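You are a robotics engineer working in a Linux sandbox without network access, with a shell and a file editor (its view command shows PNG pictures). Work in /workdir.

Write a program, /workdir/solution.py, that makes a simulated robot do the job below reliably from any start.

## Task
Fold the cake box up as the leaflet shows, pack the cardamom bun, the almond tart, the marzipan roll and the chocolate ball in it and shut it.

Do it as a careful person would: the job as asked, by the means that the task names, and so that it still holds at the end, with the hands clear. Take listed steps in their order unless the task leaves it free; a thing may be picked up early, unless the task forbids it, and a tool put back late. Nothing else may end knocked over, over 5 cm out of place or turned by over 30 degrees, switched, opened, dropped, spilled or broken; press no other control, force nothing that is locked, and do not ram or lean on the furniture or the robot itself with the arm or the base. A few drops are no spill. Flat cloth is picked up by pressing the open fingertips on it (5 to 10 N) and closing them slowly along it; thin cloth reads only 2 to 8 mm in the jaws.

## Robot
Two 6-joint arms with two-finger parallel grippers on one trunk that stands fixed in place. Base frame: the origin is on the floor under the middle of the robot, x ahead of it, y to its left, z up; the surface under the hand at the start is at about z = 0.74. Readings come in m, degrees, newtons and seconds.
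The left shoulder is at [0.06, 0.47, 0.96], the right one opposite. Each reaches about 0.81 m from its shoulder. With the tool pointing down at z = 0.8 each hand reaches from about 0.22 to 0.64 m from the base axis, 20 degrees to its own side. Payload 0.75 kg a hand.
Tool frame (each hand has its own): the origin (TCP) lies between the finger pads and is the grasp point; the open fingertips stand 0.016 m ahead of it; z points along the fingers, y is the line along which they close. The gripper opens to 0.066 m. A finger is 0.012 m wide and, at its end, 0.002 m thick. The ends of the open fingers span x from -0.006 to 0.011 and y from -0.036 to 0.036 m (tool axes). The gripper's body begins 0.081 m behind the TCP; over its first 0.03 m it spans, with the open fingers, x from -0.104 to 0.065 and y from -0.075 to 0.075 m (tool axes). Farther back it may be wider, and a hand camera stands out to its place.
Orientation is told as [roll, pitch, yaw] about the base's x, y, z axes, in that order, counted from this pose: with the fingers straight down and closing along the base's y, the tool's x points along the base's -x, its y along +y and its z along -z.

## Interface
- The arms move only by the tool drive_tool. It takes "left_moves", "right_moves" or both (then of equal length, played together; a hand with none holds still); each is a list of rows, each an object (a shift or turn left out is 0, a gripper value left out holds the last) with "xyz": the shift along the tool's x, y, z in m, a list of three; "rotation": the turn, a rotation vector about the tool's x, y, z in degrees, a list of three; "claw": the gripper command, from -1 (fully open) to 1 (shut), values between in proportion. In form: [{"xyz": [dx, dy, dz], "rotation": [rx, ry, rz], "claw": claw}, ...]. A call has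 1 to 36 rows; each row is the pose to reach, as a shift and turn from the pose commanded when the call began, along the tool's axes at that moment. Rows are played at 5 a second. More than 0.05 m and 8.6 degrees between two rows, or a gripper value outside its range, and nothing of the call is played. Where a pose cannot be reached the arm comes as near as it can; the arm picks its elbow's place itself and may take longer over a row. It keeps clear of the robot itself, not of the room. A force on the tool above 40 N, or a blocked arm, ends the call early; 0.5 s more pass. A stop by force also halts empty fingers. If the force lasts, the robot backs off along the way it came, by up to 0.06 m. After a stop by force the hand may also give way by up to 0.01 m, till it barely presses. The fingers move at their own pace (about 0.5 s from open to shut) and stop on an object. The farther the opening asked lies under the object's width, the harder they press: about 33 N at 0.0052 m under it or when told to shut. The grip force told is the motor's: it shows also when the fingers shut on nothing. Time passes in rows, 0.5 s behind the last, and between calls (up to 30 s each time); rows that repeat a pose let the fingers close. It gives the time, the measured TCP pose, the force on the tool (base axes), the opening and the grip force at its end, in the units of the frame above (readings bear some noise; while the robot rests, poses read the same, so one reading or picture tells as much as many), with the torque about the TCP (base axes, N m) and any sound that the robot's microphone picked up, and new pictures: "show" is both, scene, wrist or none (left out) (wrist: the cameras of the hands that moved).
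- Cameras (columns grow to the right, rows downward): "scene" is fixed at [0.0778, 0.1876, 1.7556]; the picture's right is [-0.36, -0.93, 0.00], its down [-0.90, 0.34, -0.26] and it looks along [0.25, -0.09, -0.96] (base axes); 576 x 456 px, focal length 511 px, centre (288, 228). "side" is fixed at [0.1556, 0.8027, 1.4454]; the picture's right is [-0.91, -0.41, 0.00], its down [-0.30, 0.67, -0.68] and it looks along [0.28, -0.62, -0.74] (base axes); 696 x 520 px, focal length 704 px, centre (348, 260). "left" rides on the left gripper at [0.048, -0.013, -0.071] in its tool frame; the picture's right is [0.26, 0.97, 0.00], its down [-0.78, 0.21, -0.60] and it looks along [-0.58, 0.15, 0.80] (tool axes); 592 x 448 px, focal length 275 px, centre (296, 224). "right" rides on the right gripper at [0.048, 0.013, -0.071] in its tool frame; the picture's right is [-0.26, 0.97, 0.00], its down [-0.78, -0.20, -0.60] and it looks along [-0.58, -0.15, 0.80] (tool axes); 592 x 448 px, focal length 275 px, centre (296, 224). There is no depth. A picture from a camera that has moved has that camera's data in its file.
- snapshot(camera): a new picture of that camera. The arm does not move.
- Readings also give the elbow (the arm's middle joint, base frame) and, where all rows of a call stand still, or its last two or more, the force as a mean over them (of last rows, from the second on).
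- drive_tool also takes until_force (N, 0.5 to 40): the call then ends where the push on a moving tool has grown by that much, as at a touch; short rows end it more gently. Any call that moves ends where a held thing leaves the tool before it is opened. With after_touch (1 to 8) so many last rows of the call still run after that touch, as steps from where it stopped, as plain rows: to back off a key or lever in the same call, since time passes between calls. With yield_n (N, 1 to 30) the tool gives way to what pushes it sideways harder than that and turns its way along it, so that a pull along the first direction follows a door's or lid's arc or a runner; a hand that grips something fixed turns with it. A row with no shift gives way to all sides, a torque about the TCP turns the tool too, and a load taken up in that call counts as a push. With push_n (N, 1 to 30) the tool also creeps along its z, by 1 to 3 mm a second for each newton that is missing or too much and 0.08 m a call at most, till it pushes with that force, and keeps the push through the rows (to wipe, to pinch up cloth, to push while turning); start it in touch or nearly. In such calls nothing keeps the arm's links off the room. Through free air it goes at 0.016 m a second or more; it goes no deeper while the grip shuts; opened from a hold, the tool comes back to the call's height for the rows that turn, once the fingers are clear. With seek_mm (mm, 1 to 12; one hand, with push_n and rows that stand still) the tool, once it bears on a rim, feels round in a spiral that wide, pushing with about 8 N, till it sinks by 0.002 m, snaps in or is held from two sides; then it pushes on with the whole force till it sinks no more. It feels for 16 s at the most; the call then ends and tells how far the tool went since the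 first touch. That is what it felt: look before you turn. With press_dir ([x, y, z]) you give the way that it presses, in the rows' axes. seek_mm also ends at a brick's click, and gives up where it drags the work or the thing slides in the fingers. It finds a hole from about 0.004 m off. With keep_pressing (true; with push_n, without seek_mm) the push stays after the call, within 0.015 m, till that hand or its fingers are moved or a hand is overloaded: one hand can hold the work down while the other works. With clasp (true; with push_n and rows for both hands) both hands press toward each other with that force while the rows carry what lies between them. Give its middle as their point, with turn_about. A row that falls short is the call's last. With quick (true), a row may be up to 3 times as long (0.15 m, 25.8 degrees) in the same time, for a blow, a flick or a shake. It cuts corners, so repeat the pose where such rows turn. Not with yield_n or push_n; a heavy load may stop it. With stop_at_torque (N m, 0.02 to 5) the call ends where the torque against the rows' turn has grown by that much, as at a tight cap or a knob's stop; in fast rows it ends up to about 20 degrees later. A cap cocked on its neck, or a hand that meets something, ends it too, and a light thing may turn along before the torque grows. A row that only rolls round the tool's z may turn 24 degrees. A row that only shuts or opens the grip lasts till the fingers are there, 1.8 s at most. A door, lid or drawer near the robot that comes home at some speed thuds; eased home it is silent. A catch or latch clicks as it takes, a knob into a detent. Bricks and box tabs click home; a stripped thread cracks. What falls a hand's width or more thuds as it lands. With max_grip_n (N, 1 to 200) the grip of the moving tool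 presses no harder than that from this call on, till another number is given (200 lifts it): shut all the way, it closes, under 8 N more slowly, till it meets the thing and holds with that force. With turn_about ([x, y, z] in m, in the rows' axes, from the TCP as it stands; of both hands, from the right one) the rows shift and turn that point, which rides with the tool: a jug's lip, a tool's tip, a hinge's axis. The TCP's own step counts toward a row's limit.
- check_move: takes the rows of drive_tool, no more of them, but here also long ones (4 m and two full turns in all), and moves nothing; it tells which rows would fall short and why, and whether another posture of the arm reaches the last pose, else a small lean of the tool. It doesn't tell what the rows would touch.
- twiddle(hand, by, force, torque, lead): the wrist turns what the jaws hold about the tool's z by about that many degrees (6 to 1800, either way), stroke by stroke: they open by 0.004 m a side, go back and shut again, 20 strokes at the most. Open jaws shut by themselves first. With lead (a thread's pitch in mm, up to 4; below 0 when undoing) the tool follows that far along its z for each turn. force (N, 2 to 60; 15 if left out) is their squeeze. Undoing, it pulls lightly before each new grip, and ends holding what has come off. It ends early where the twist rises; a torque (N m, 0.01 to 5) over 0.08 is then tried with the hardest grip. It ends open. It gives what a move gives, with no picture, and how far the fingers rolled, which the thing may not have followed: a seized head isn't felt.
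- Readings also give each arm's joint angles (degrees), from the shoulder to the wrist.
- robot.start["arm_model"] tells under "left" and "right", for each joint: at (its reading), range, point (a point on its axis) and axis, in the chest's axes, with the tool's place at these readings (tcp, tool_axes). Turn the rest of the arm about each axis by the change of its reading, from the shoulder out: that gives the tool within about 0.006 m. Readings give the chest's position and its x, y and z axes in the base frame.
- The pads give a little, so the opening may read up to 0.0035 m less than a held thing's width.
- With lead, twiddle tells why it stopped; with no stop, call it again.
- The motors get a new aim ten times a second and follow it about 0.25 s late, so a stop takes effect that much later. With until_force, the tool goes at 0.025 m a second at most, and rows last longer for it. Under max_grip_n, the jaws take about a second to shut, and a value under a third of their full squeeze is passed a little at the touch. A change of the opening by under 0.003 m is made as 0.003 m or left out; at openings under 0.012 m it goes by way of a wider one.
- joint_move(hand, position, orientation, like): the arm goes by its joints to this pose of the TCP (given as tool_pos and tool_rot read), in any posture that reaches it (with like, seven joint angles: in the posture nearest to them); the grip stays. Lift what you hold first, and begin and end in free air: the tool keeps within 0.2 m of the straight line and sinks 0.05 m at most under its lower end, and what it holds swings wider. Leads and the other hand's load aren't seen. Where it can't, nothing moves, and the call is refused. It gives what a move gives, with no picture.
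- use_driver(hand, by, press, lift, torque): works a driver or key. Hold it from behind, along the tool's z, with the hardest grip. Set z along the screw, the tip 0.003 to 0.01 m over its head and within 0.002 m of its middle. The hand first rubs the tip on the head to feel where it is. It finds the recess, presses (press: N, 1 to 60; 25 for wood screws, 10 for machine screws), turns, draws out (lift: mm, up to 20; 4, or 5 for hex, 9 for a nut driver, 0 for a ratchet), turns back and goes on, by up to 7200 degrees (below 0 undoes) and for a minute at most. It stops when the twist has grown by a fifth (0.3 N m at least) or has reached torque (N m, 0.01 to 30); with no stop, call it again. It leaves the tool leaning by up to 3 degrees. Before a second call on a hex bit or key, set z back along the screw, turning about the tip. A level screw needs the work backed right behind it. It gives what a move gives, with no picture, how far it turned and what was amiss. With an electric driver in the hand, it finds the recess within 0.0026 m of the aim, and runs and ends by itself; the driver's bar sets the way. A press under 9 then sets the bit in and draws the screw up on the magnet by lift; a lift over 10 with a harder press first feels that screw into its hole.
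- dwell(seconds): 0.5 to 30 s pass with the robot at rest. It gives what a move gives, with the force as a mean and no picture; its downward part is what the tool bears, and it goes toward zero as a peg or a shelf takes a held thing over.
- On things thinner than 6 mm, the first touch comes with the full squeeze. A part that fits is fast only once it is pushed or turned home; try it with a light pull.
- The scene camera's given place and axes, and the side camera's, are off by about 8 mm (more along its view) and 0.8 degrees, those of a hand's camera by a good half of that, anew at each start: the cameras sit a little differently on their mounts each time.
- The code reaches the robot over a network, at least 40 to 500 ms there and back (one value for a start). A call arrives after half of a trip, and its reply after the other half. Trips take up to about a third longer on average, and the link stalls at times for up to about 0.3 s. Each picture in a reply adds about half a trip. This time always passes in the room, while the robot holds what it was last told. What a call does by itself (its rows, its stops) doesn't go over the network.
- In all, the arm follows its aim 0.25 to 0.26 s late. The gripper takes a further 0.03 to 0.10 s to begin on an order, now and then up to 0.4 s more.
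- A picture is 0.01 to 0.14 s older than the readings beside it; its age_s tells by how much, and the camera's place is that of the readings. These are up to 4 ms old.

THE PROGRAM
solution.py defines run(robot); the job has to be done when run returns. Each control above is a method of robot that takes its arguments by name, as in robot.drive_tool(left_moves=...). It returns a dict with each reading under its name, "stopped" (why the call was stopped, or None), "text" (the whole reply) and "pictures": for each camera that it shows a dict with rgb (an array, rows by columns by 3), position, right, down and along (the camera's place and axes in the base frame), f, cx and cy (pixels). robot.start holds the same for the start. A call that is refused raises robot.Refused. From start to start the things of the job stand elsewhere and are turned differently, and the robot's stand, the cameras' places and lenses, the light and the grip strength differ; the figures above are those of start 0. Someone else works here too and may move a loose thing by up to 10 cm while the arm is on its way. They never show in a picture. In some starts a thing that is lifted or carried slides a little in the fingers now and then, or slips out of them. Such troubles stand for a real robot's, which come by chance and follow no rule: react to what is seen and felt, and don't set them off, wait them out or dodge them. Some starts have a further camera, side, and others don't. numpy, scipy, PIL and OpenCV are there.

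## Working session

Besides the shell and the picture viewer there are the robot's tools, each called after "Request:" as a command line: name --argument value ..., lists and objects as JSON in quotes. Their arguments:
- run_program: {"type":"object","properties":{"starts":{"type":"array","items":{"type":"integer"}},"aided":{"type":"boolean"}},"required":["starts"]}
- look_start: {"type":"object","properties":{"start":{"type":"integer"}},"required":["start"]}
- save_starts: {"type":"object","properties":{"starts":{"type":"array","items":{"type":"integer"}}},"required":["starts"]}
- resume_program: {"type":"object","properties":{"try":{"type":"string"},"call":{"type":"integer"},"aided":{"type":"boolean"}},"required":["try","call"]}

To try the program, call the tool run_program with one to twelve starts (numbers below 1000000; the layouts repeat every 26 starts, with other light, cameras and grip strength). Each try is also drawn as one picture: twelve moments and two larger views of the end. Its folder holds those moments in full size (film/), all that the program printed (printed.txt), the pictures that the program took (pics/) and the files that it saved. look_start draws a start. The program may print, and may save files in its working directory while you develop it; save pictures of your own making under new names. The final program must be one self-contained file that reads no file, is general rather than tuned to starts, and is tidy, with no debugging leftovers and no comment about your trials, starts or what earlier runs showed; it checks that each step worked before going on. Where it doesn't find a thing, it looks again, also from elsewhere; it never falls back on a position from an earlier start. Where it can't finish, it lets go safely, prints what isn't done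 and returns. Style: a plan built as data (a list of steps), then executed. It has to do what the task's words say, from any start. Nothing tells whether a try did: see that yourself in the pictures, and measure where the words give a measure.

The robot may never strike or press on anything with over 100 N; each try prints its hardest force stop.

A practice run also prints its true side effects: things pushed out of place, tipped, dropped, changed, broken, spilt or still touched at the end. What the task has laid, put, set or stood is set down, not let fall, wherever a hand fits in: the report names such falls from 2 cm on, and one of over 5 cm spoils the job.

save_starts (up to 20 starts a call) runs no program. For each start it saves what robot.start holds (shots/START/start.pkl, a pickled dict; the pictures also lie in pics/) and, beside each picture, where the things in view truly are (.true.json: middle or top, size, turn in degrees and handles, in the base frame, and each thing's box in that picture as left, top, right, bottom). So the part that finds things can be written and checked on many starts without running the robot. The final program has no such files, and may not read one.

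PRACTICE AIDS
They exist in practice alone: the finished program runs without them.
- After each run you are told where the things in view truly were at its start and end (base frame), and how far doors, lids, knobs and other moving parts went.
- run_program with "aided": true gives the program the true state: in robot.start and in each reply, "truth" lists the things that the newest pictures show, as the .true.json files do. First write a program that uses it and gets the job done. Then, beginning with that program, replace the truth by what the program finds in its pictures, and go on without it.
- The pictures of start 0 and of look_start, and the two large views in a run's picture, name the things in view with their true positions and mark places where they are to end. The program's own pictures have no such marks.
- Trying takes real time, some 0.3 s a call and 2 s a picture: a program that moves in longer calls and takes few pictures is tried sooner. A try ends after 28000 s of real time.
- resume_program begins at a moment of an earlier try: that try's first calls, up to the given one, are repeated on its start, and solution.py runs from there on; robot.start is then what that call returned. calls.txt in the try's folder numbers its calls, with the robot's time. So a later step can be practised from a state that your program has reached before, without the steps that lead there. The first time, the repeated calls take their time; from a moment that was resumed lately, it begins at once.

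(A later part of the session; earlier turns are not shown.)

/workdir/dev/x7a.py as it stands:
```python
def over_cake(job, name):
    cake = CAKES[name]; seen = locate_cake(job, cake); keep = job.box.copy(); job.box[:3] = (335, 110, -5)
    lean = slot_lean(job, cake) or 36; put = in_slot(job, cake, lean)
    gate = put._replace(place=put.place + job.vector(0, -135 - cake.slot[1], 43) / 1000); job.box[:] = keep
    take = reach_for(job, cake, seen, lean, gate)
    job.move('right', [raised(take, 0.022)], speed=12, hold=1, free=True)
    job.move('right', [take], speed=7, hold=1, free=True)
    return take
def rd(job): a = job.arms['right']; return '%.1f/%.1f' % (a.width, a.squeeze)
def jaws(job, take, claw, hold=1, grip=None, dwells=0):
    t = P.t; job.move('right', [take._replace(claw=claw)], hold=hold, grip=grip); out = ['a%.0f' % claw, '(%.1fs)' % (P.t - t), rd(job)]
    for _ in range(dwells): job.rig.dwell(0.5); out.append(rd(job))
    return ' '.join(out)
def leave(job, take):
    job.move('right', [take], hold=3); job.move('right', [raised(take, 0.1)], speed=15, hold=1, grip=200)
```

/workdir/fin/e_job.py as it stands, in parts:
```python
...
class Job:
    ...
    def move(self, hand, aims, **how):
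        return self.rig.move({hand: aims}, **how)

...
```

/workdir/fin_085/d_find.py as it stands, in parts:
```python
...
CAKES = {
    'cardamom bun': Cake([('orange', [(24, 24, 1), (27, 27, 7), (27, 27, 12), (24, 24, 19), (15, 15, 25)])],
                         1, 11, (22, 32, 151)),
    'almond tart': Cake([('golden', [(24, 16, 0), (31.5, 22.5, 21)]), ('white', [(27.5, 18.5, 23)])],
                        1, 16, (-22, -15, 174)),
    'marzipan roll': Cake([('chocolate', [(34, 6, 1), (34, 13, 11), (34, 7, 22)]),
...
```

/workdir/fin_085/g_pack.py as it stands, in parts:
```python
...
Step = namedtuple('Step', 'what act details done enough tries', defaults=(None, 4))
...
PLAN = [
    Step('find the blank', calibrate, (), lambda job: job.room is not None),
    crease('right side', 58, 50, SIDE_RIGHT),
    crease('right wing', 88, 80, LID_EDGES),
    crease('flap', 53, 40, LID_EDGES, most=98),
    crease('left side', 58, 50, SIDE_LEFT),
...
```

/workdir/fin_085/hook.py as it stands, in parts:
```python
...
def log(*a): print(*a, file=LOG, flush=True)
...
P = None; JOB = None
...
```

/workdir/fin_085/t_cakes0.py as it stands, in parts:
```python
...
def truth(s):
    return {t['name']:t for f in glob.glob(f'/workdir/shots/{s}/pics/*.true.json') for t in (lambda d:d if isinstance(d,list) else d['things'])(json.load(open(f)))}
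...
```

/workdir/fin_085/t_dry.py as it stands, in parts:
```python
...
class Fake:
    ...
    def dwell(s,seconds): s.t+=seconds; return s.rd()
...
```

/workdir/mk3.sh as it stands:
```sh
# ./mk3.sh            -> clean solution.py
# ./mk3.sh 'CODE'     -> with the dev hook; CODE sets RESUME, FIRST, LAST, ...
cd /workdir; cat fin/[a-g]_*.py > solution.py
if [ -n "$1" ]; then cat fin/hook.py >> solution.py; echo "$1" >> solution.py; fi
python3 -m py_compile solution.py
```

Request:
run_program --starts '[213,182,185,158]' --aided true

```text
start 213: the program ran to its end; ended at 445 s after 406 calls; force stops 0; side effects: cake tart broken; cake ball broken; picture: runs/086_start213/film.png
truly, at the start (base frame, m): cake box middle [0.344, 0.155, 0.741], turned 11.0 degrees; cardamom bun middle [0.414, -0.102, 0.757], turned -127.0 degrees; cake box inside top [0.343, 0.156, 0.743], turned 11.0 degrees; almond tart middle [0.439, -0.224, 0.757], turned -43.0 degrees; marzipan roll middle [0.491, -0.155, 0.756], turned -32.0 degrees; chocolate ball middle [0.362, -0.167, 0.759], turned -127.0 degrees; cake tray middle [0.428, -0.163, 0.745], turned -127.0 degrees; cake box front wall middle [0.364, 0.053, 0.741], turned to -0.0 degrees (shut 90.0, open 0.0); cake box wall top middle [0.37, 0.024, 0.741], turned to -0.0 degrees (shut 90.0, open 0.0); cake box inner wall middle [0.376, -0.005, 0.741], turned to -0.0 degrees (shut 90.0, open 0.0); cake box left front ear middle [0.248, 0.031, 0.741], turned to -0.0 degrees (shut 90.0, open 0.0); cake box left side middle [0.228, 0.131, 0.741], turned to 0.0 degrees (shut 90.0, open 0.0); cake box right front ear middle [0.48, 0.078, 0.741], turned to -0.0 degrees (shut 90.0, open 0.0); cake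 box right side middle [0.459, 0.178, 0.741], turned to -0.0 degrees (shut 90.0, open 0.0); cake box back wall middle [0.323, 0.256, 0.741], turned to -0.0 degrees (shut 90.0, open 0.0); cake box left back ear middle [0.208, 0.232, 0.741], turned to 0.0 degrees (shut 90.0, open 0.0)
truly, at the end (base frame, m): cake box middle [0.344, 0.155, 0.741], turned 11.0 degrees; cardamom bun middle [0.414, -0.101, 0.757], turned -124.0 degrees; cake box inside top [0.343, 0.156, 0.743], turned 11.0 degrees; almond tart middle [0.437, -0.225, 0.757], turned -41.0 degrees; marzipan roll middle [0.491, -0.157, 0.756], turned -30.0 degrees; chocolate ball middle [0.363, -0.166, 0.759], turned -127.0 degrees; cake box lid flap middle [0.285, 0.444, 0.741], turned to 0.0 degrees (shut 90.0, open 0.0); cake box lid middle [0.304, 0.352, 0.741], turned to 0.0 degrees (shut 90.0, open 0.0); cake box right lid wing middle [0.408, 0.376, 0.741], turned to 0.0 degrees (shut 90.0, open 0.0); cake box left lid wing middle [0.198, 0.334, 0.741], turned to 0.0 degrees (shut 90.0, open 0.0); cake box back wall middle [0.323, 0.256, 0.741], turned to -0.0 degrees (shut 90.0, open 0.0); cake box right back ear middle [0.439, 0.279, 0.741], turned to 0.0 degrees (shut 90.0, open 0.0); cake box left back ear middle [0.208, 0.232, 0.741], turned to 0.0 degrees (shut 90.0, open 0.0); cake tray middle [0.428, -0.164, 0.745], turned -127.0 degrees; cake box right side middle [0.459, 0.178, 0.741], turned to -0.0 degrees (shut 90.0, open 0.0); cake box left side middle [0.228, 0.131, 0.741], turned to 0.0 degrees (shut 90.0, open 0.0)
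truly, parts that move: cake box front wall turns from 90 (shut) to 0 (open) degrees: -0 at the start, -0 to -0 on the way, -0 at the end; cake box wall top turns from 90 (shut) to 0 (open) degrees: -0 at the start, -0 to -0 on the way, -0 at the end; cake box inner wall turns from 90 (shut) to 0 (open) degrees: -0 at the start, -0 to -0 on the way, -0 at the end; cake box left front ear turns from 90 (shut) to 0 (open) degrees: -0 at the start, -0 to -0 on the way, -0 at the end; cake box left side turns from 90 (shut) to 0 (open) degrees: 0 at the start, 0 to 0 on the way, 0 at the end; cake box right front ear turns from 90 (shut) to 0 (open) degrees: -0 at the start, -0 to -0 on the way, -0 at the end; cake box right side turns from 90 (shut) to 0 (open) degrees: -0 at the start, -0 to -0 on the way, -0 at the end; cake box back wall turns from 90 (shut) to 0 (open) degrees: -0 at the start, -0 to -0 on the way, -0 at the end
The box is folded, packed and shut.

start 182: the program ran to its end; ended at 445 s after 416 calls; force stops 0; side effects: cake tart broken; cake roll broken; cake ball broken; picture: runs/086_start182/film.png
truly, at the start (base frame, m): cake box middle [0.313, 0.167, 0.741], turned -15.0 degrees; cardamom bun middle [0.471, -0.09, 0.757], turned -157.0 degrees; cake box inside top [0.313, 0.169, 0.743], turned -15.0 degrees; almond tart middle [0.43, -0.207, 0.757], turned -73.0 degrees; marzipan roll middle [0.51, -0.175, 0.756], turned -62.0 degrees; chocolate ball middle [0.393, -0.12, 0.759], turned -157.0 degrees; cake tray middle [0.452, -0.149, 0.745], turned -157.0 degrees; cake box right side middle [0.427, 0.136, 0.741], turned to -0.0 degrees (shut 90.0, open 0.0); cake box back wall middle [0.34, 0.267, 0.741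], turned to -0.0 degrees (shut 90.0, open 0.0); cake box right back ear middle [0.453, 0.235, 0.741], turned to 0.0 degrees (shut 90.0, open 0.0); cake box right front ear middle [0.4, 0.037, 0.741], turned to -0.0 degrees (shut 90.0, open 0.0); cake box front wall middle [0.286, 0.068, 0.741], turned to -0.0 degrees (shut 90.0, open 0.0); cake box wall top middle [0.278, 0.039, 0.741], turned to -0.0 degrees (shut 90.0, open 0.0); cake box left side middle [0.199, 0.198, 0.741], turned to -0.0 degrees (shut 90.0, open 0.0); cake box lid middle [0.365, 0.362, 0.741], turned to 0.0 degrees (shut 90.0, open 0.0); cake box right lid wing middle [0.47, 0.337, 0.741], turned to 0.0 degrees (shut 90.0, open 0.0)
truly, at the end (base frame, m): cake box middle [0.313, 0.167, 0.741], turned -15.0 degrees; cardamom bun middle [0.469, -0.089, 0.757], turned -159.0 degrees; cake box inside top [0.313, 0.169, 0.743], turned -15.0 degrees; almond tart middle [0.431, -0.207, 0.757], turned -73.0 degrees; marzipan roll middle [0.509, -0.174, 0.756], turned -60.0 degrees; chocolate ball middle [0.393, -0.116, 0.759], turned -157.0 degrees; cake box left lid wing middle [0.263, 0.393, 0.741], turned to 0.0 degrees (shut 90.0, open 0.0); cake box lid middle [0.365, 0.362, 0.741], turned to 0.0 degrees (shut 90.0, open 0.0); cake box lid flap middle [0.39, 0.452, 0.741], turned to 0.0 degrees (shut 90.0, open 0.0); cake box left back ear middle [0.226, 0.297, 0.741], turned to 0.0 degrees (shut 90.0, open 0.0); cake box back wall middle [0.34, 0.267, 0.741], turned to -0.0 degrees (shut 90.0, open 0.0); cake box right lid wing middle [0.47, 0.337, 0.741], turned to 0.0 degrees (shut 90.0, open 0.0); cake box left side middle [0.199, 0.198, 0.741], turned to -0.0 degrees (shut 90.0, open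 0.0); cake box right back ear middle [0.453, 0.235, 0.741], turned to 0.0 degrees (shut 90.0, open 0.0); cake tray middle [0.452, -0.149, 0.745], turned -157.0 degrees; cake box right side middle [0.427, 0.136, 0.741], turned to -0.0 degrees (shut 90.0, open 0.0)
truly, parts that move: cake box right side turns from 90 (shut) to 0 (open) degrees: -0 at the start, -0 to -0 on the way, -0 at the end; cake box back wall turns from 90 (shut) to 0 (open) degrees: -0 at the start, -0 to -0 on the way, -0 at the end; cake box right back ear turns from 90 (shut) to 0 (open) degrees: 0 at the start, 0 to 0 on the way, 0 at the end; cake box right front ear turns from 90 (shut) to 0 (open) degrees: -0 at the start, -0 to -0 on the way, -0 at the end; cake box front wall turns from 90 (shut) to 0 (open) degrees: -0 at the start, -0 to -0 on the way, -0 at the end; cake box wall top turns from 90 (shut) to 0 (open) degrees: -0 at the start, -0 to -0 on the way, -0 at the end; cake box left side turns from 90 (shut) to 0 (open) degrees: -0 at the start, -0 to -0 on the way, -0 at the end; cake box lid turns from 90 (shut) to 0 (open) degrees: 0 at the start, 0 to 0 on the way, 0 at the end
The box is folded, packed and shut.

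start 185: the program ran to its end; ended at 432 s after 398 calls; force stops 0; side effects: cake bun broken; cake tart broken; cake ball broken; picture: runs/086_start185/film.png
truly, at the start (base frame, m): cake box middle [0.373, 0.099, 0.741], turned -2.0 degrees; cardamom bun middle [0.399, -0.226, 0.757], turned -41.0 degrees; cake box inside top [0.373, 0.101, 0.743], turned -2.0 degrees; almond tart middle [0.521, -0.211, 0.757], turned 43.0 degrees; marzipan roll middle [0.457, -0.154, 0.756], turned 54.0 degrees; chocolate ball middle [0.459, -0.283, 0.759], turned -41.0 degrees; cake tray middle [0.46, -0.217, 0.745], turned -41.0 degrees; cake box left side middle [0.255, 0.103, 0.741], turned to -0.0 degrees (shut 90.0, open 0.0); cake box front wall middle [0.37, -0.004, 0.741], turned to -0.0 degrees (shut 90.0, open 0.0); cake box wall top middle [0.369, -0.034, 0.741], turned to -0.0 degrees (shut 90.0, open 0.0); cake box left front ear middle [0.252, 0.0, 0.741], turned to -0.0 degrees (shut 90.0, open 0.0); cake box back wall middle [0.376, 0.203, 0.741], turned to -0.0 degrees (shut 90.0, open 0.0); cake box inner wall middle [0.368, -0.063, 0.741], turned to -0.0 degrees (shut 90.0, open 0.0); cake box left back ear middle [0.258, 0.205, 0.741], turned to 0.0 degrees (shut 90.0, open 0.0); cake box right side middle [0.491, 0.096, 0.741], turned to -0.0 degrees (shut 90.0, open 0.0); cake box right front ear middle [0.488, -0.007, 0.741], turned to -0.0 degrees (shut 90.0, open 0.0)
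truly, at the end (base frame, m): cake box middle [0.373, 0.099, 0.741], turned -2.0 degrees; cardamom bun middle [0.4, -0.225, 0.757], turned -43.0 degrees; cake box inside top [0.373, 0.101, 0.743], turned -2.0 degrees; almond tart middle [0.523, -0.212, 0.757], turned 44.0 degrees; marzipan roll middle [0.454, -0.152, 0.756], turned 56.0 degrees; chocolate ball middle [0.461, -0.284, 0.759], turned -41.0 degrees; cake box lid flap middle [0.381, 0.394, 0.741], turned to 0.0 degrees (shut 90.0, open 0.0); cake box left lid wing middle [0.271, 0.307, 0.741], turned to 0.0 degrees (shut 90.0, open 0.0); cake box lid middle [0.378, 0.3, 0.741], turned to 0.0 degrees (shut 90.0, open 0.0); cake tray middle [0.459, -0.219, 0.745], turned -40.0 degrees; cake box left back ear middle [0.258, 0.205, 0.741], turned to 0.0 degrees (shut 90.0, open 0.0); cake box right lid wing middle [0.486, 0.301, 0.741], turned to 0.0 degrees (shut 90.0, open 0.0); cake box back wall middle [0.376, 0.203, 0.741], turned to -0.0 degrees (shut 90.0, open 0.0); cake box inner wall middle [0.368, -0.063, 0.741], turned to -0.0 degrees (shut 90.0, open 0.0); cake box right back ear middle [0.494, 0.198, 0.741], turned to 0.0 degrees (shut 90.0, open 0.0); cake box left side middle [0.255, 0.103, 0.741], turned to -0.0 degrees (shut 90.0, open 0.0)
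truly, parts that move: cake box left side turns from 90 (shut) to 0 (open) degrees: -0 at the start, -0 to -0 on the way, -0 at the end; cake box front wall turns from 90 (shut) to 0 (open) degrees: -0 at the start, -0 to -0 on the way, -0 at the end; cake box wall top turns from 90 (shut) to 0 (open) degrees: -0 at the start, -0 to -0 on the way, -0 at the end; cake box left front ear turns from 90 (shut) to 0 (open) degrees: -0 at the start, -0 to -0 on the way, -0 at the end; cake box back wall turns from 90 (shut) to 0 (open) degrees: -0 at the start, -0 to -0 on the way, -0 at the end; cake box inner wall turns from 90 (shut) to 0 (open) degrees: -0 at the start, -0 to -0 on the way, -0 at the end; cake box left back ear turns from 90 (shut) to 0 (open) degrees: 0 at the start, 0 to 0 on the way, 0 at the end; cake box right side turns from 90 (shut) to 0 (open) degrees: -0 at the start, -0 to -0 on the way, -0 at the end
The box is folded, packed and shut.

start 158: the program ran to its end; ended at 543 s after 390 calls; force stops 0; side effects: cake bun broken; cake ball broken; picture: runs/086_start158/film.png
truly, at the start (base frame, m): cake box middle [0.364, 0.149, 0.741], turned -4.0 degrees; cardamom bun middle [0.411, -0.212, 0.757], turned -89.0 degrees; cake box inside top [0.364, 0.151, 0.743], turned -4.0 degrees; almond tart middle [0.505, -0.293, 0.757], turned -5.0 degrees; marzipan roll middle [0.504, -0.206, 0.756], turned 6.0 degrees; chocolate ball middle [0.41, -0.295, 0.759], turned -89.0 degrees; cake box front wall middle [0.357, 0.046, 0.741], turned to -0.0 degrees (shut 90.0, open 0.0); cake box wall top middle [0.355, 0.017, 0.741], turned to -0.0 degrees (shut 90.0, open 0.0); cake box inner wall middle [0.353, -0.013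, 0.741], turned to -0.0 degrees (shut 90.0, open 0.0); cake box left front ear middle [0.239, 0.055, 0.741], turned to -0.0 degrees (shut 90.0, open 0.0); cake box right front ear middle [0.475, 0.039, 0.741], turned to -0.0 degrees (shut 90.0, open 0.0); cake tray middle [0.459, -0.251, 0.745], turned -89.0 degrees; cake box left side middle [0.246, 0.158, 0.741], turned to -0.0 degrees (shut 90.0, open 0.0); cake box right side middle [0.482, 0.141, 0.741], turned to -0.0 degrees (shut 90.0, open 0.0); cake box back wall middle [0.371, 0.253, 0.741], turned to -0.0 degrees (shut 90.0, open 0.0); cake box left back ear middle [0.253, 0.26, 0.741], turned to 0.0 degrees (shut 90.0, open 0.0)
truly, at the end (base frame, m): cake box middle [0.364, 0.149, 0.741], turned -4.0 degrees; cardamom bun middle [0.412, -0.209, 0.757], turned -85.0 degrees; cake box inside top [0.364, 0.151, 0.743], turned -4.0 degrees; almond tart middle [0.511, -0.291, 0.757], turned -2.0 degrees; marzipan roll middle [0.506, -0.201, 0.756], turned 6.0 degrees; chocolate ball middle [0.413, -0.298, 0.759], turned -88.0 degrees; cake box left lid wing middle [0.271, 0.361, 0.741], turned to 0.0 degrees (shut 90.0, open 0.0); cake box lid flap middle [0.384, 0.444, 0.741], turned to 0.0 degrees (shut 90.0, open 0.0); cake box lid middle [0.378, 0.35, 0.741], turned to 0.0 degrees (shut 90.0, open 0.0); cake box left back ear middle [0.253, 0.26, 0.741], turned to 0.0 degrees (shut 90.0, open 0.0); cake tray middle [0.462, -0.248, 0.745], turned -87.0 degrees; cake box back wall middle [0.371, 0.253, 0.741], turned to -0.0 degrees (shut 90.0, open 0.0); cake box right lid wing middle [0.485, 0.346, 0.741], turned to 0.0 degrees (shut 90.0, open 0.0); cake box right back ear middle [0.489, 0.244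, 0.741], turned to 0.0 degrees (shut 90.0, open 0.0); cake box left side middle [0.246, 0.158, 0.741], turned to -0.0 degrees (shut 90.0, open 0.0); cake box right side middle [0.482, 0.141, 0.741], turned to -0.0 degrees (shut 90.0, open 0.0)
truly, parts that move: cake box front wall turns from 90 (shut) to 0 (open) degrees: -0 at the start, -0 to -0 on the way, -0 at the end; cake box wall top turns from 90 (shut) to 0 (open) degrees: -0 at the start, -0 to -0 on the way, -0 at the end; cake box inner wall turns from 90 (shut) to 0 (open) degrees: -0 at the start, -0 to -0 on the way, -0 at the end; cake box left front ear turns from 90 (shut) to 0 (open) degrees: -0 at the start, -0 to -0 on the way, -0 at the end; cake box right front ear turns from 90 (shut) to 0 (open) degrees: -0 at the start, -0 to -0 on the way, -0 at the end; cake box left side turns from 90 (shut) to 0 (open) degrees: -0 at the start, -0 to -0 on the way, -0 at the end; cake box right side turns from 90 (shut) to 0 (open) degrees: -0 at the start, -0 to -0 on the way, -0 at the end; cake box back wall turns from 90 (shut) to 0 (open) degrees: -0 at the start, -0 to -0 on the way, -0 at the end
The box is folded, packed and shut.
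```

```bash
cd /workdir; for s in 213 182 185 158; do echo == $s; grep "^X\|STOP\|FAILED" runs/086_start$s/log.txt | sed 's/^X [a-z]* //; s/ ([0-9.]*s)//g' | cut -c1-230; done
```

```text
== 213
STOP 67 stopped in row 2 (right hand): the held thing left the tool; the comma
STOP 72 stopped in row 2 (right hand): the held thing left the tool; the comma
STOP 77 stopped in row 2 (right hand): the held thing left the tool; the comma
bun A a54 54.1/0.0 54.1/0.0 | a51 49.6/1.3 49.6/1.2 | a47 47.7/1.2 47.7/0.8 | a44 42.7/4.0 42.7/3.0 | a47 41.6/12.5 47.4/1.0 | a51 50.6/0.6 50.6/0.5 | a54 54.6/0.1 54.4/0.0
STOP 98 stopped in row 2 (right hand): the held thing left the tool; the comma
bun B a51 49.8/1.1 49.4/0.6 49.4/0.7 49.4/0.1 | a47 47.4/0.9 47.4/1.5 47.4/1.2 47.4/1.3 | a44 45.6/2.3 45.6/2.0 45.6/1.9 45.6/2.5 | a41 45.4/2.0 45.4/1.8 45.4/2.1 45.4/2.1
bun lifted 45.4/1.6 45.4/2.0
bun C a0 47.0/6.3 42.4/8.1 40.6/2.8 41.3/4.7 41.3/4.5 41.3/5.2 41.3/4.4 41.3/5.4 41.3/4.9
STOP 140 stopped in row 2 (right hand): the held thing left the tool; the comma
STOP 145 stopped in row 2 (right hand): the held thing left the tool; the comma
bun A a54 54.2/0.1 54.2/0.0 | a51 50.4/0.4 50.4/0.2 | a47 45.8/1.6 45.8/1.5 | a44 43.5/3.2 43.5/2.3
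STOP 174 stopped in row 2 (right hand): the held thing left the tool; the comma
STOP 179 stopped in row 2 (right hand): the held thing left the tool; the comma
STOP 181 stopped in row 1 (right hand): the held thing left the tool; the comma
tart A a45 44.6/0.1 44.6/0.1 | a42 41.8/0.3 41.8/0.2 | a38 38.9/0.5 38.9/0.0 | a35 34.7/3.9 35.5/1.0 | a38 38.7/0.1 38.7/0.0 | a42 41.8/0.0 41.8/0.0 | a45 44.8/0.1 44.8/0.0
STOP 207 stopped in row 2 (right hand): the held thing left the tool; the comma
STOP 214 stopped in row 2 (right hand): the held thing left the tool; the comma
tart B a42 41.8/0.1 41.8/0.1 41.8/0.0 41.8/0.1 | a38 37.8/0.1 37.8/0.2 37.8/0.2 37.8/0.7 | a35 35.4/0.8 35.4/1.0 35.4/0.5 35.4/0.6 | a32 31.8/1.5 31.8/2.2 32.0/2.7 32.0/2.9
tart lifted 32.0/2.2 32.0/2.1
tart C a0 35.0/8.5 32.3/3.2 32.3/3.5 32.3/2.8 32.5/3.1 32.5/3.5 32.5/3.3 32.5/3.8 32.5/3.0
STOP 249 stopped in row 2 (right hand): the held thing left the tool; the comma
tart A a45 45.4/0.1 45.4/0.1 | a42 41.4/0.2 41.4/0.0 | a38 38.4/0.1 38.4/0.0 | a35 34.2/1.7 34.2/1.4
STOP 273 stopped in row 2 (right hand): the held thing left the tool; the comma
roll A a26 25.9/0.1 25.9/0.0 | a23 21.4/2.7 21.6/2.2 | a26 25.6/0.6 25.4/0.0
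STOP 283 stopped in row 2 (right hand): the held thing left the tool; the comma
roll B a23 22.1/1.8 22.1/1.7 22.1/2.0 22.1/2.4 | a19 22.1/2.1 22.1/1.7 22.1/2.1 22.1/2.2
roll lifted 22.1/2.2 22.1/1.9
roll C a0 22.1/1.9 22.1/2.0 22.1/1.5 22.1/1.8 22.1/1.9 22.1/2.0 22.1/2.0 22.1/2.0 22.1/1.9
roll A a26 26.1/0.0 26.1/0.1 | a23 22.1/2.7 21.9/2.6
STOP 339 stopped in row 2 (right hand): the held thing left the tool; the comma
STOP 344 stopped in row 2 (right hand): the held thing left the tool; the comma
ball A a35 34.9/0.0 34.9/0.1 | a32 31.0/1.5 31.0/2.1 | a28 28.2/4.3 28.2/4.4 | a32 31.7/1.3 31.7/0.9 | a35 34.6/0.1 34.6/0.0
ball B a32 31.7/8.5 32.0/0.8 31.8/0.8 31.8/0.7 | a28 29.0/2.1 29.0/1.5 29.0/1.5 29.0/2.2 | a25 29.0/2.1 29.0/2.0 29.0/1.2 29.0/2.0
ball lifted 29.0/1.7 29.0/2.4
ball C a0 30.2/0.8 26.9/12.6 27.0/3.6 27.0/4.2 27.0/3.8 27.0/4.2 27.0/4.7 27.0/3.7 27.0/4.4
STOP 397 stopped in row 2 (right hand): the held thing left the tool; the comma
ball A a35 35.0/0.8 35.0/0.1 | a32 30.2/2.4 33.0/0.0 | a28 28.6/0.8 28.6/0.7
== 182
STOP 67 stopped in row 2 (right hand): the held thing left the tool; the comma
STOP 72 stopped in row 2 (right hand): the held thing left the tool; the comma
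STOP 77 stopped in row 2 (right hand): the held thing left the tool; the comma
bun A a54 53.9/0.0 53.9/0.0 | a51 49.9/0.8 49.9/1.1 | a47 46.7/2.7 46.7/2.3 | a44 44.1/4.1 44.1/4.0 | a47 47.6/1.8 47.6/1.5 | a51 51.0/1.3 50.8/0.4 | a54 53.9/0.0 53.9/0.0
STOP 93 stopped in row 2 (right hand): the held thing left the tool; the comma
STOP 100 stopped in row 2 (right hand): the held thing left the tool; the comma
bun B a51 50.5/0.4 50.5/0.9 50.5/1.3 50.5/0.9 | a47 47.8/1.4 47.6/0.3 47.8/1.1 47.8/1.0 | a44 44.4/3.3 44.1/2.7 44.1/2.9 44.1/2.9 | a41 44.1/2.9 44.1/2.9 44.1/3.2 44.1/3.0
bun lifted 44.1/2.0 44.1/2.6
bun C a0 45.8/5.4 41.8/11.2 42.3/4.9 42.3/4.0 42.3/4.1 42.3/3.9 42.3/4.5 42.3/4.2 42.3/4.2
STOP 142 stopped in row 2 (right hand): the held thing left the tool; the comma
STOP 147 stopped in row 2 (right hand): the held thing left the tool; the comma
bun A a54 54.2/0.0 54.2/0.0 | a51 50.2/0.2 50.2/0.5 | a47 45.8/2.0 45.8/1.2 | a44 43.8/2.4 43.8/2.5
STOP 176 stopped in row 2 (right hand): the held thing left the tool; the comma
STOP 181 stopped in row 2 (right hand): the held thing left the tool; the comma
tart A a45 44.7/0.2 44.7/0.0 | a42 41.8/0.3 41.8/0.3 | a38 36.8/2.3 36.8/2.3 | a35 34.8/3.8 35.1/4.0 | a38 38.3/0.7 38.3/1.4 | a42 41.5/0.5 41.5/0.2 | a45 44.7/0.1 44.7/0.1
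STOP 202 stopped in row 2 (right hand): the held thing left the tool; the comma
STOP 209 stopped in row 2 (right hand): the held thing left the tool; the comma
STOP 216 stopped in row 2 (right hand): the held thing left the tool; the comma
tart B a42 41.8/0.1 41.8/0.7 41.8/0.4 41.8/0.2 | a38 38.3/0.6 38.3/0.7 38.3/0.4 38.3/1.1 | a35 35.1/0.9 35.1/1.3 35.1/0.8 35.1/1.0 | a32 32.5/1.7 32.5/1.8 32.5/2.5 32.5/2.7
tart lifted 32.5/2.4 32.5/2.5
tart C a0 31.6/7.5 29.9/2.9 30.4/4.8 30.4/5.0 30.4/5.3 30.4/4.6 30.4/5.2 30.7/4.8 30.7/4.8
STOP 251 stopped in row 2 (right hand): the held thing left the tool; the comma
tart A a45 44.7/0.0 44.4/0.1 | a42 41.5/0.0 41.5/0.1 | a38 38.6/0.1 38.6/0.2 | a35 34.5/1.4 34.5/0.8
STOP 277 stopped in row 2 (right hand): the held thing left the tool; the comma
roll A a26 25.5/0.1 25.5/0.1 | a23 22.3/2.1 22.3/2.4 | a26 26.4/0.4 26.4/0.0
STOP 287 stopped in row 2 (right hand): the held thing left the tool; the comma
roll B a23 22.3/1.5 22.3/1.9 22.3/1.9 22.3/1.4 | a19 21.5/2.8 21.5/2.4 21.5/1.9 21.5/2.5
roll lifted 21.5/2.9 21.5/2.2
roll C a0 21.5/5.3 20.9/3.8 20.9/3.3 20.9/3.6 21.2/3.6 21.2/3.4 21.2/3.8 21.2/4.4 20.9/4.0
roll A a26 26.1/0.0 26.1/0.0 | a23 22.3/0.0 22.3/0.1
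STOP 348 stopped in row 2 (right hand): the held thing left the tool; the comma
ball A a35 35.1/0.1 35.1/0.2 | a32 30.4/1.7 30.2/1.5 | a28 28.1/3.0 28.1/3.0 | a32 31.6/0.9 31.6/1.1 | a35 34.5/0.0 34.5/0.1
STOP 361 stopped in row 2 (right hand): the held thing left the tool; the comma
STOP 368 stopped in row 2 (right hand): the held thing left the tool; the comma
ball B a32 31.9/0.5 31.9/0.7 31.9/0.2 31.9/0.3 | a28 28.7/2.1 29.0/2.0 29.0/2.1 29.0/1.8 | a25 28.7/1.7 28.7/1.7 28.7/1.4 28.7/1.8
ball lifted 29.0/1.8 28.7/2.0
ball C a0 30.7/6.8 27.3/1.8 28.1/3.2 28.1/3.0 28.1/3.0 28.1/3.1 28.1/3.4 28.1/3.5 28.1/3.8
STOP 402 stopped in row 2 (right hand): the held thing left the tool; the comma
STOP 407 stopped in row 2 (right hand): the held thing left the tool; the comma
ball A a35 35.1/0.0 35.1/0.0 | a32 31.6/0.8 31.6/1.0 | a28 28.7/0.9 28.7/0.8
== 185
STOP 65 stopped in row 2 (right hand): the held thing left the tool; the comma
STOP 70 stopped in row 2 (right hand): the held thing left the tool; the comma
STOP 75 stopped in row 2 (right hand): the held thing left the tool; the comma
bun A a54 54.0/0.1 54.0/0.2 | a51 49.9/1.6 49.9/1.1 | a47 48.0/2.2 48.0/1.6 | a44 43.7/0.5 44.4/2.0 | a47 47.5/0.5 47.5/0.7 | a51 50.4/0.0 50.4/0.0 | a54 54.5/0.0 54.5/0.1
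STOP 96 stopped in row 2 (right hand): the held thing left the tool; the comma
bun B a51 51.6/0.5 51.6/0.5 51.6/0.0 51.6/0.0 | a47 47.3/0.0 47.5/1.2 47.5/0.8 47.5/0.4 | a44 44.6/1.7 44.4/1.1 43.4/0.4 44.6/1.6 | a41 39.1/26.3 44.9/2.4 42.2/2.3 42.2/2.7
bun lifted 42.5/2.5 42.5/2.5
bun C a0 42.7/9.6 39.8/8.9 40.6/5.0 40.6/4.5 40.6/4.5 40.6/4.6 40.6/4.8 40.6/4.8 40.6/5.4
STOP 141 stopped in row 2 (right hand): the held thing left the tool; the comma
bun A a54 53.5/0.1 53.5/0.0 | a51 50.4/0.0 50.4/0.0 | a47 47.5/0.3 47.5/0.2 | a44 44.6/1.4 44.6/1.2
STOP 171 stopped in row 2 (right hand): the held thing left the tool; the comma
tart A a45 44.6/0.0 44.6/0.1 | a42 41.8/0.4 41.8/0.4 | a38 36.7/3.1 36.7/3.8 | a35 35.5/0.9 35.5/1.7 | a38 38.4/0.1 38.4/0.0 | a42 41.5/0.0 41.5/0.0 | a45 44.4/0.0 44.4/0.0
tart B a42 41.5/0.1 41.5/0.2 41.5/0.1 41.5/0.1 | a38 37.7/0.1 37.7/1.1 37.7/0.4 37.7/0.2 | a35 35.3/1.1 35.3/1.3 35.5/1.2 35.5/1.6 | a32 32.6/2.6 32.9/3.8 32.9/3.5 32.6/3.5
tart lifted 32.6/3.2 32.6/2.6
tart C a0 33.1/0.1 33.1/4.9 33.1/4.6 33.1/4.8 33.4/4.2 33.4/4.2 33.1/3.9 33.1/4.3 33.1/4.0
STOP 235 stopped in row 2 (right hand): the held thing left the tool; the comma
tart A a45 45.1/0.0 45.1/0.0 | a42 41.3/0.0 41.3/0.2 | a38 38.4/0.7 38.4/0.8 | a35 35.3/1.6 35.3/1.7
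roll A a26 25.9/0.1 25.9/0.1 | a23 22.1/1.7 22.1/2.4 | a26 26.2/0.1 26.2/0.1
roll B a23 22.8/2.0 22.8/2.2 22.8/1.6 22.8/2.4 | a19 22.8/2.3 22.8/1.7 20.2/1.5 21.1/4.5
roll lifted 20.9/4.5 20.9/4.0
roll C a0 22.1/3.1 22.1/3.1 22.1/3.0 22.1/3.3 22.1/2.7 22.1/2.9 22.1/2.6 22.1/2.5 22.1/2.5
STOP 301 stopped in row 2 (right hand): the held thing left the tool; the comma
roll A a26 26.2/0.0 26.2/0.1 | a23 22.3/2.3 22.3/2.8
STOP 327 stopped in row 2 (right hand): the held thing left the tool; the comma
STOP 332 stopped in row 2 (right hand): the held thing left the tool; the comma
STOP 334 stopped in row 1 (right hand): the held thing left the tool; the comma
ball A a35 35.0/0.0 35.0/0.0 | a32 30.7/2.3 30.7/2.8 | a28 28.3/0.1 28.6/1.2 | a32 31.4/0.0 31.4/0.0 | a35 35.5/0.0 35.5/0.2
STOP 352 stopped in row 2 (right hand): the held thing left the tool; the comma
ball B a32 32.4/0.0 32.4/0.1 32.4/0.1 32.4/0.0 | a28 22.6/12.3 28.6/1.0 28.6/1.4 28.6/1.1 | a25 25.9/2.4 25.9/3.4 25.9/3.8 25.9/3.4
ball lifted 25.9/2.9 25.9/3.9
ball C a0 25.7/1.7 25.9/3.1 25.9/2.5 25.9/3.0 25.9/2.7 25.9/3.6 25.9/2.9 25.9/2.5 25.9/2.4
STOP 389 stopped in row 2 (right hand): the held thing left the tool; the comma
ball A a35 35.0/0.0 35.0/0.0 | a32 31.9/0.0 31.9/0.1 | a28 28.3/1.4 28.3/0.5
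== 158
STOP 65 stopped in row 2 (right hand): the held thing left the tool; the comma
STOP 70 stopped in row 2 (right hand): the held thing left the tool; the comma
STOP 75 stopped in row 2 (right hand): the held thing left the tool; the comma
bun A a54 54.0/0.0 54.0/0.1 | a51 51.1/0.1 50.9/1.4 | a47 46.0/2.8 46.0/3.3 | a44 44.6/1.3 44.6/1.9 | a47 47.7/0.0 47.7/0.3 | a51 50.5/0.1 50.5/0.1 | a54 53.6/0.1 53.6/0.0
STOP 96 stopped in row 2 (right hand): the held thing left the tool; the comma
bun B a51 51.7/0.1 51.7/0.0 51.7/0.1 51.7/0.1 | a47 46.5/0.8 46.7/1.6 46.7/1.5 46.7/1.6 | a44 45.4/1.8 45.6/1.0 45.6/1.6 45.6/1.7 | a41 45.6/1.5 45.6/1.8 45.6/1.8 45.6/1.8
bun lifted 45.4/1.2 45.4/1.4
bun C a0 43.3/5.1 39.1/7.7 40.3/4.9 40.3/5.5 40.5/5.2 40.5/5.5 40.5/5.4 40.5/5.4 40.5/5.2
STOP 141 stopped in row 2 (right hand): the held thing left the tool; the comma
bun A a54 54.1/0.1 54.1/0.1 | a51 51.3/0.3 51.1/0.1 | a47 47.7/1.1 47.5/0.5 | a44 44.5/1.1 44.5/1.2
STOP 166 stopped in row 2 (right hand): the held thing left the tool; the comma
STOP 171 stopped in row 2 (right hand): the held thing left the tool; the comma
tart A a45 45.2/0.2 45.2/0.0 | a42 41.4/0.4 41.4/0.2 | a38 37.0/2.2 37.2/2.0 | a35 35.2/3.8 35.2/2.8 | a38 38.6/1.2 38.6/0.8 | a42 41.6/0.1 41.6/0.8 | a45 44.6/0.1 44.6/0.1
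STOP 192 stopped in row 2 (right hand): the held thing left the tool; the comma
tart B a42 40.7/0.7 40.5/0.7 40.5/0.2 40.5/0.4 | a38 38.4/1.3 38.4/1.2 38.4/0.7 38.4/1.4 | a35 37.8/1.7 37.8/1.7 37.8/1.2 37.8/1.6 | a32 37.8/0.6 37.8/1.7 37.8/1.0 37.8/1.4
tart lifted 37.6/1.1 37.6/0.9
tart C a0 37.2/3.5 36.7/1.6 36.9/2.0 36.9/1.6 36.9/1.8 36.9/1.9 36.9/2.6 36.9/2.1 36.9/1.7
STOP 234 stopped in row 2 (right hand): the held thing left the tool; the comma
STOP 239 stopped in row 2 (right hand): the held thing left the tool; the comma
tart A a45 44.8/0.1 44.6/0.1 | a42 41.6/0.1 41.6/0.0 | a38 38.4/1.3 38.4/0.7 | a35 35.3/1.3 35.3/1.4
roll A a26 26.0/0.4 26.0/0.1 | a23 22.0/2.8 22.0/2.2 | a26 26.0/0.0 26.0/0.6
STOP 274 stopped in row 2 (right hand): the held thing left the tool; the comma
roll B a23 23.6/2.0 23.0/1.4 22.8/1.1 22.8/2.0 | a19 19.9/2.1 19.9/2.1 19.9/2.1 19.9/1.9
roll lifted 19.8/2.1 19.8/1.8
roll C a0 17.9/1.9 18.6/3.8 18.6/3.8 18.6/3.7 18.6/4.4 18.6/3.8 18.6/4.1 18.6/4.1 18.6/3.7
roll A a26 25.6/0.3 25.6/0.1 | a23 23.0/0.3 23.0/0.6
STOP 328 stopped in row 2 (right hand): the held thing left the tool; the comma
ball A a35 35.0/0.1 35.0/0.0 | a32 30.2/2.2 30.0/1.7 | a28 28.1/3.3 28.1/3.3 | a32 32.1/0.5 31.7/0.1 | a35 34.8/0.1 34.8/0.0
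ball B a32 30.8/1.1 30.8/0.6 30.8/1.1 30.8/0.6 | a28 30.0/1.3 30.0/1.1 30.0/1.2 30.0/1.8 | a25 30.0/1.1 30.0/1.2 30.0/1.0 30.0/0.8
ball lifted 29.5/1.2 29.5/1.6
ball C a0 29.6/2.1 25.8/9.7 26.4/3.9 26.4/3.5 26.4/3.8 26.4/3.8 26.4/3.7 26.4/3.5 26.4/3.8
STOP 381 stopped in row 2 (right hand): the held thing left the tool; the comma
ball A a35 35.5/0.4 35.5/0.1 | a32 31.5/0.6 31.5/0.7 | a28 28.9/0.5 28.7/0.5
```

```bash
cd /workdir; cat > dev/x8.py <<'E'
def experiment(job):
    S = [(1.0, 16), (1.6, 16), (2.2, 16), (3, 16), (3, 9)]
    for name in CAKES:
        take = over_cake(job, name); log('T', P.truth.get(name))
        for rep in range(4 if 'bun' in name else 2):
            for L, hold in S:
                t = P.t; job.move('right', [take._replace(claw=0)], hold=hold, grip=L); dt = P.t - t; a = rd(job); job.rig.dwell(1.2)
                log('X', name.split()[1], L, hold, '%.1f' % (dt - .2 * hold), a, rd(job))
                job.move('right', [take], hold=3)
        leave(job, take)
    job.packed.add('x')
PLAN[1:] = [Step('x', experiment, (), lambda job: 'x' in job.packed, tries=1)]
E
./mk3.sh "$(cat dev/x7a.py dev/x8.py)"
```

```text
(no output)
```

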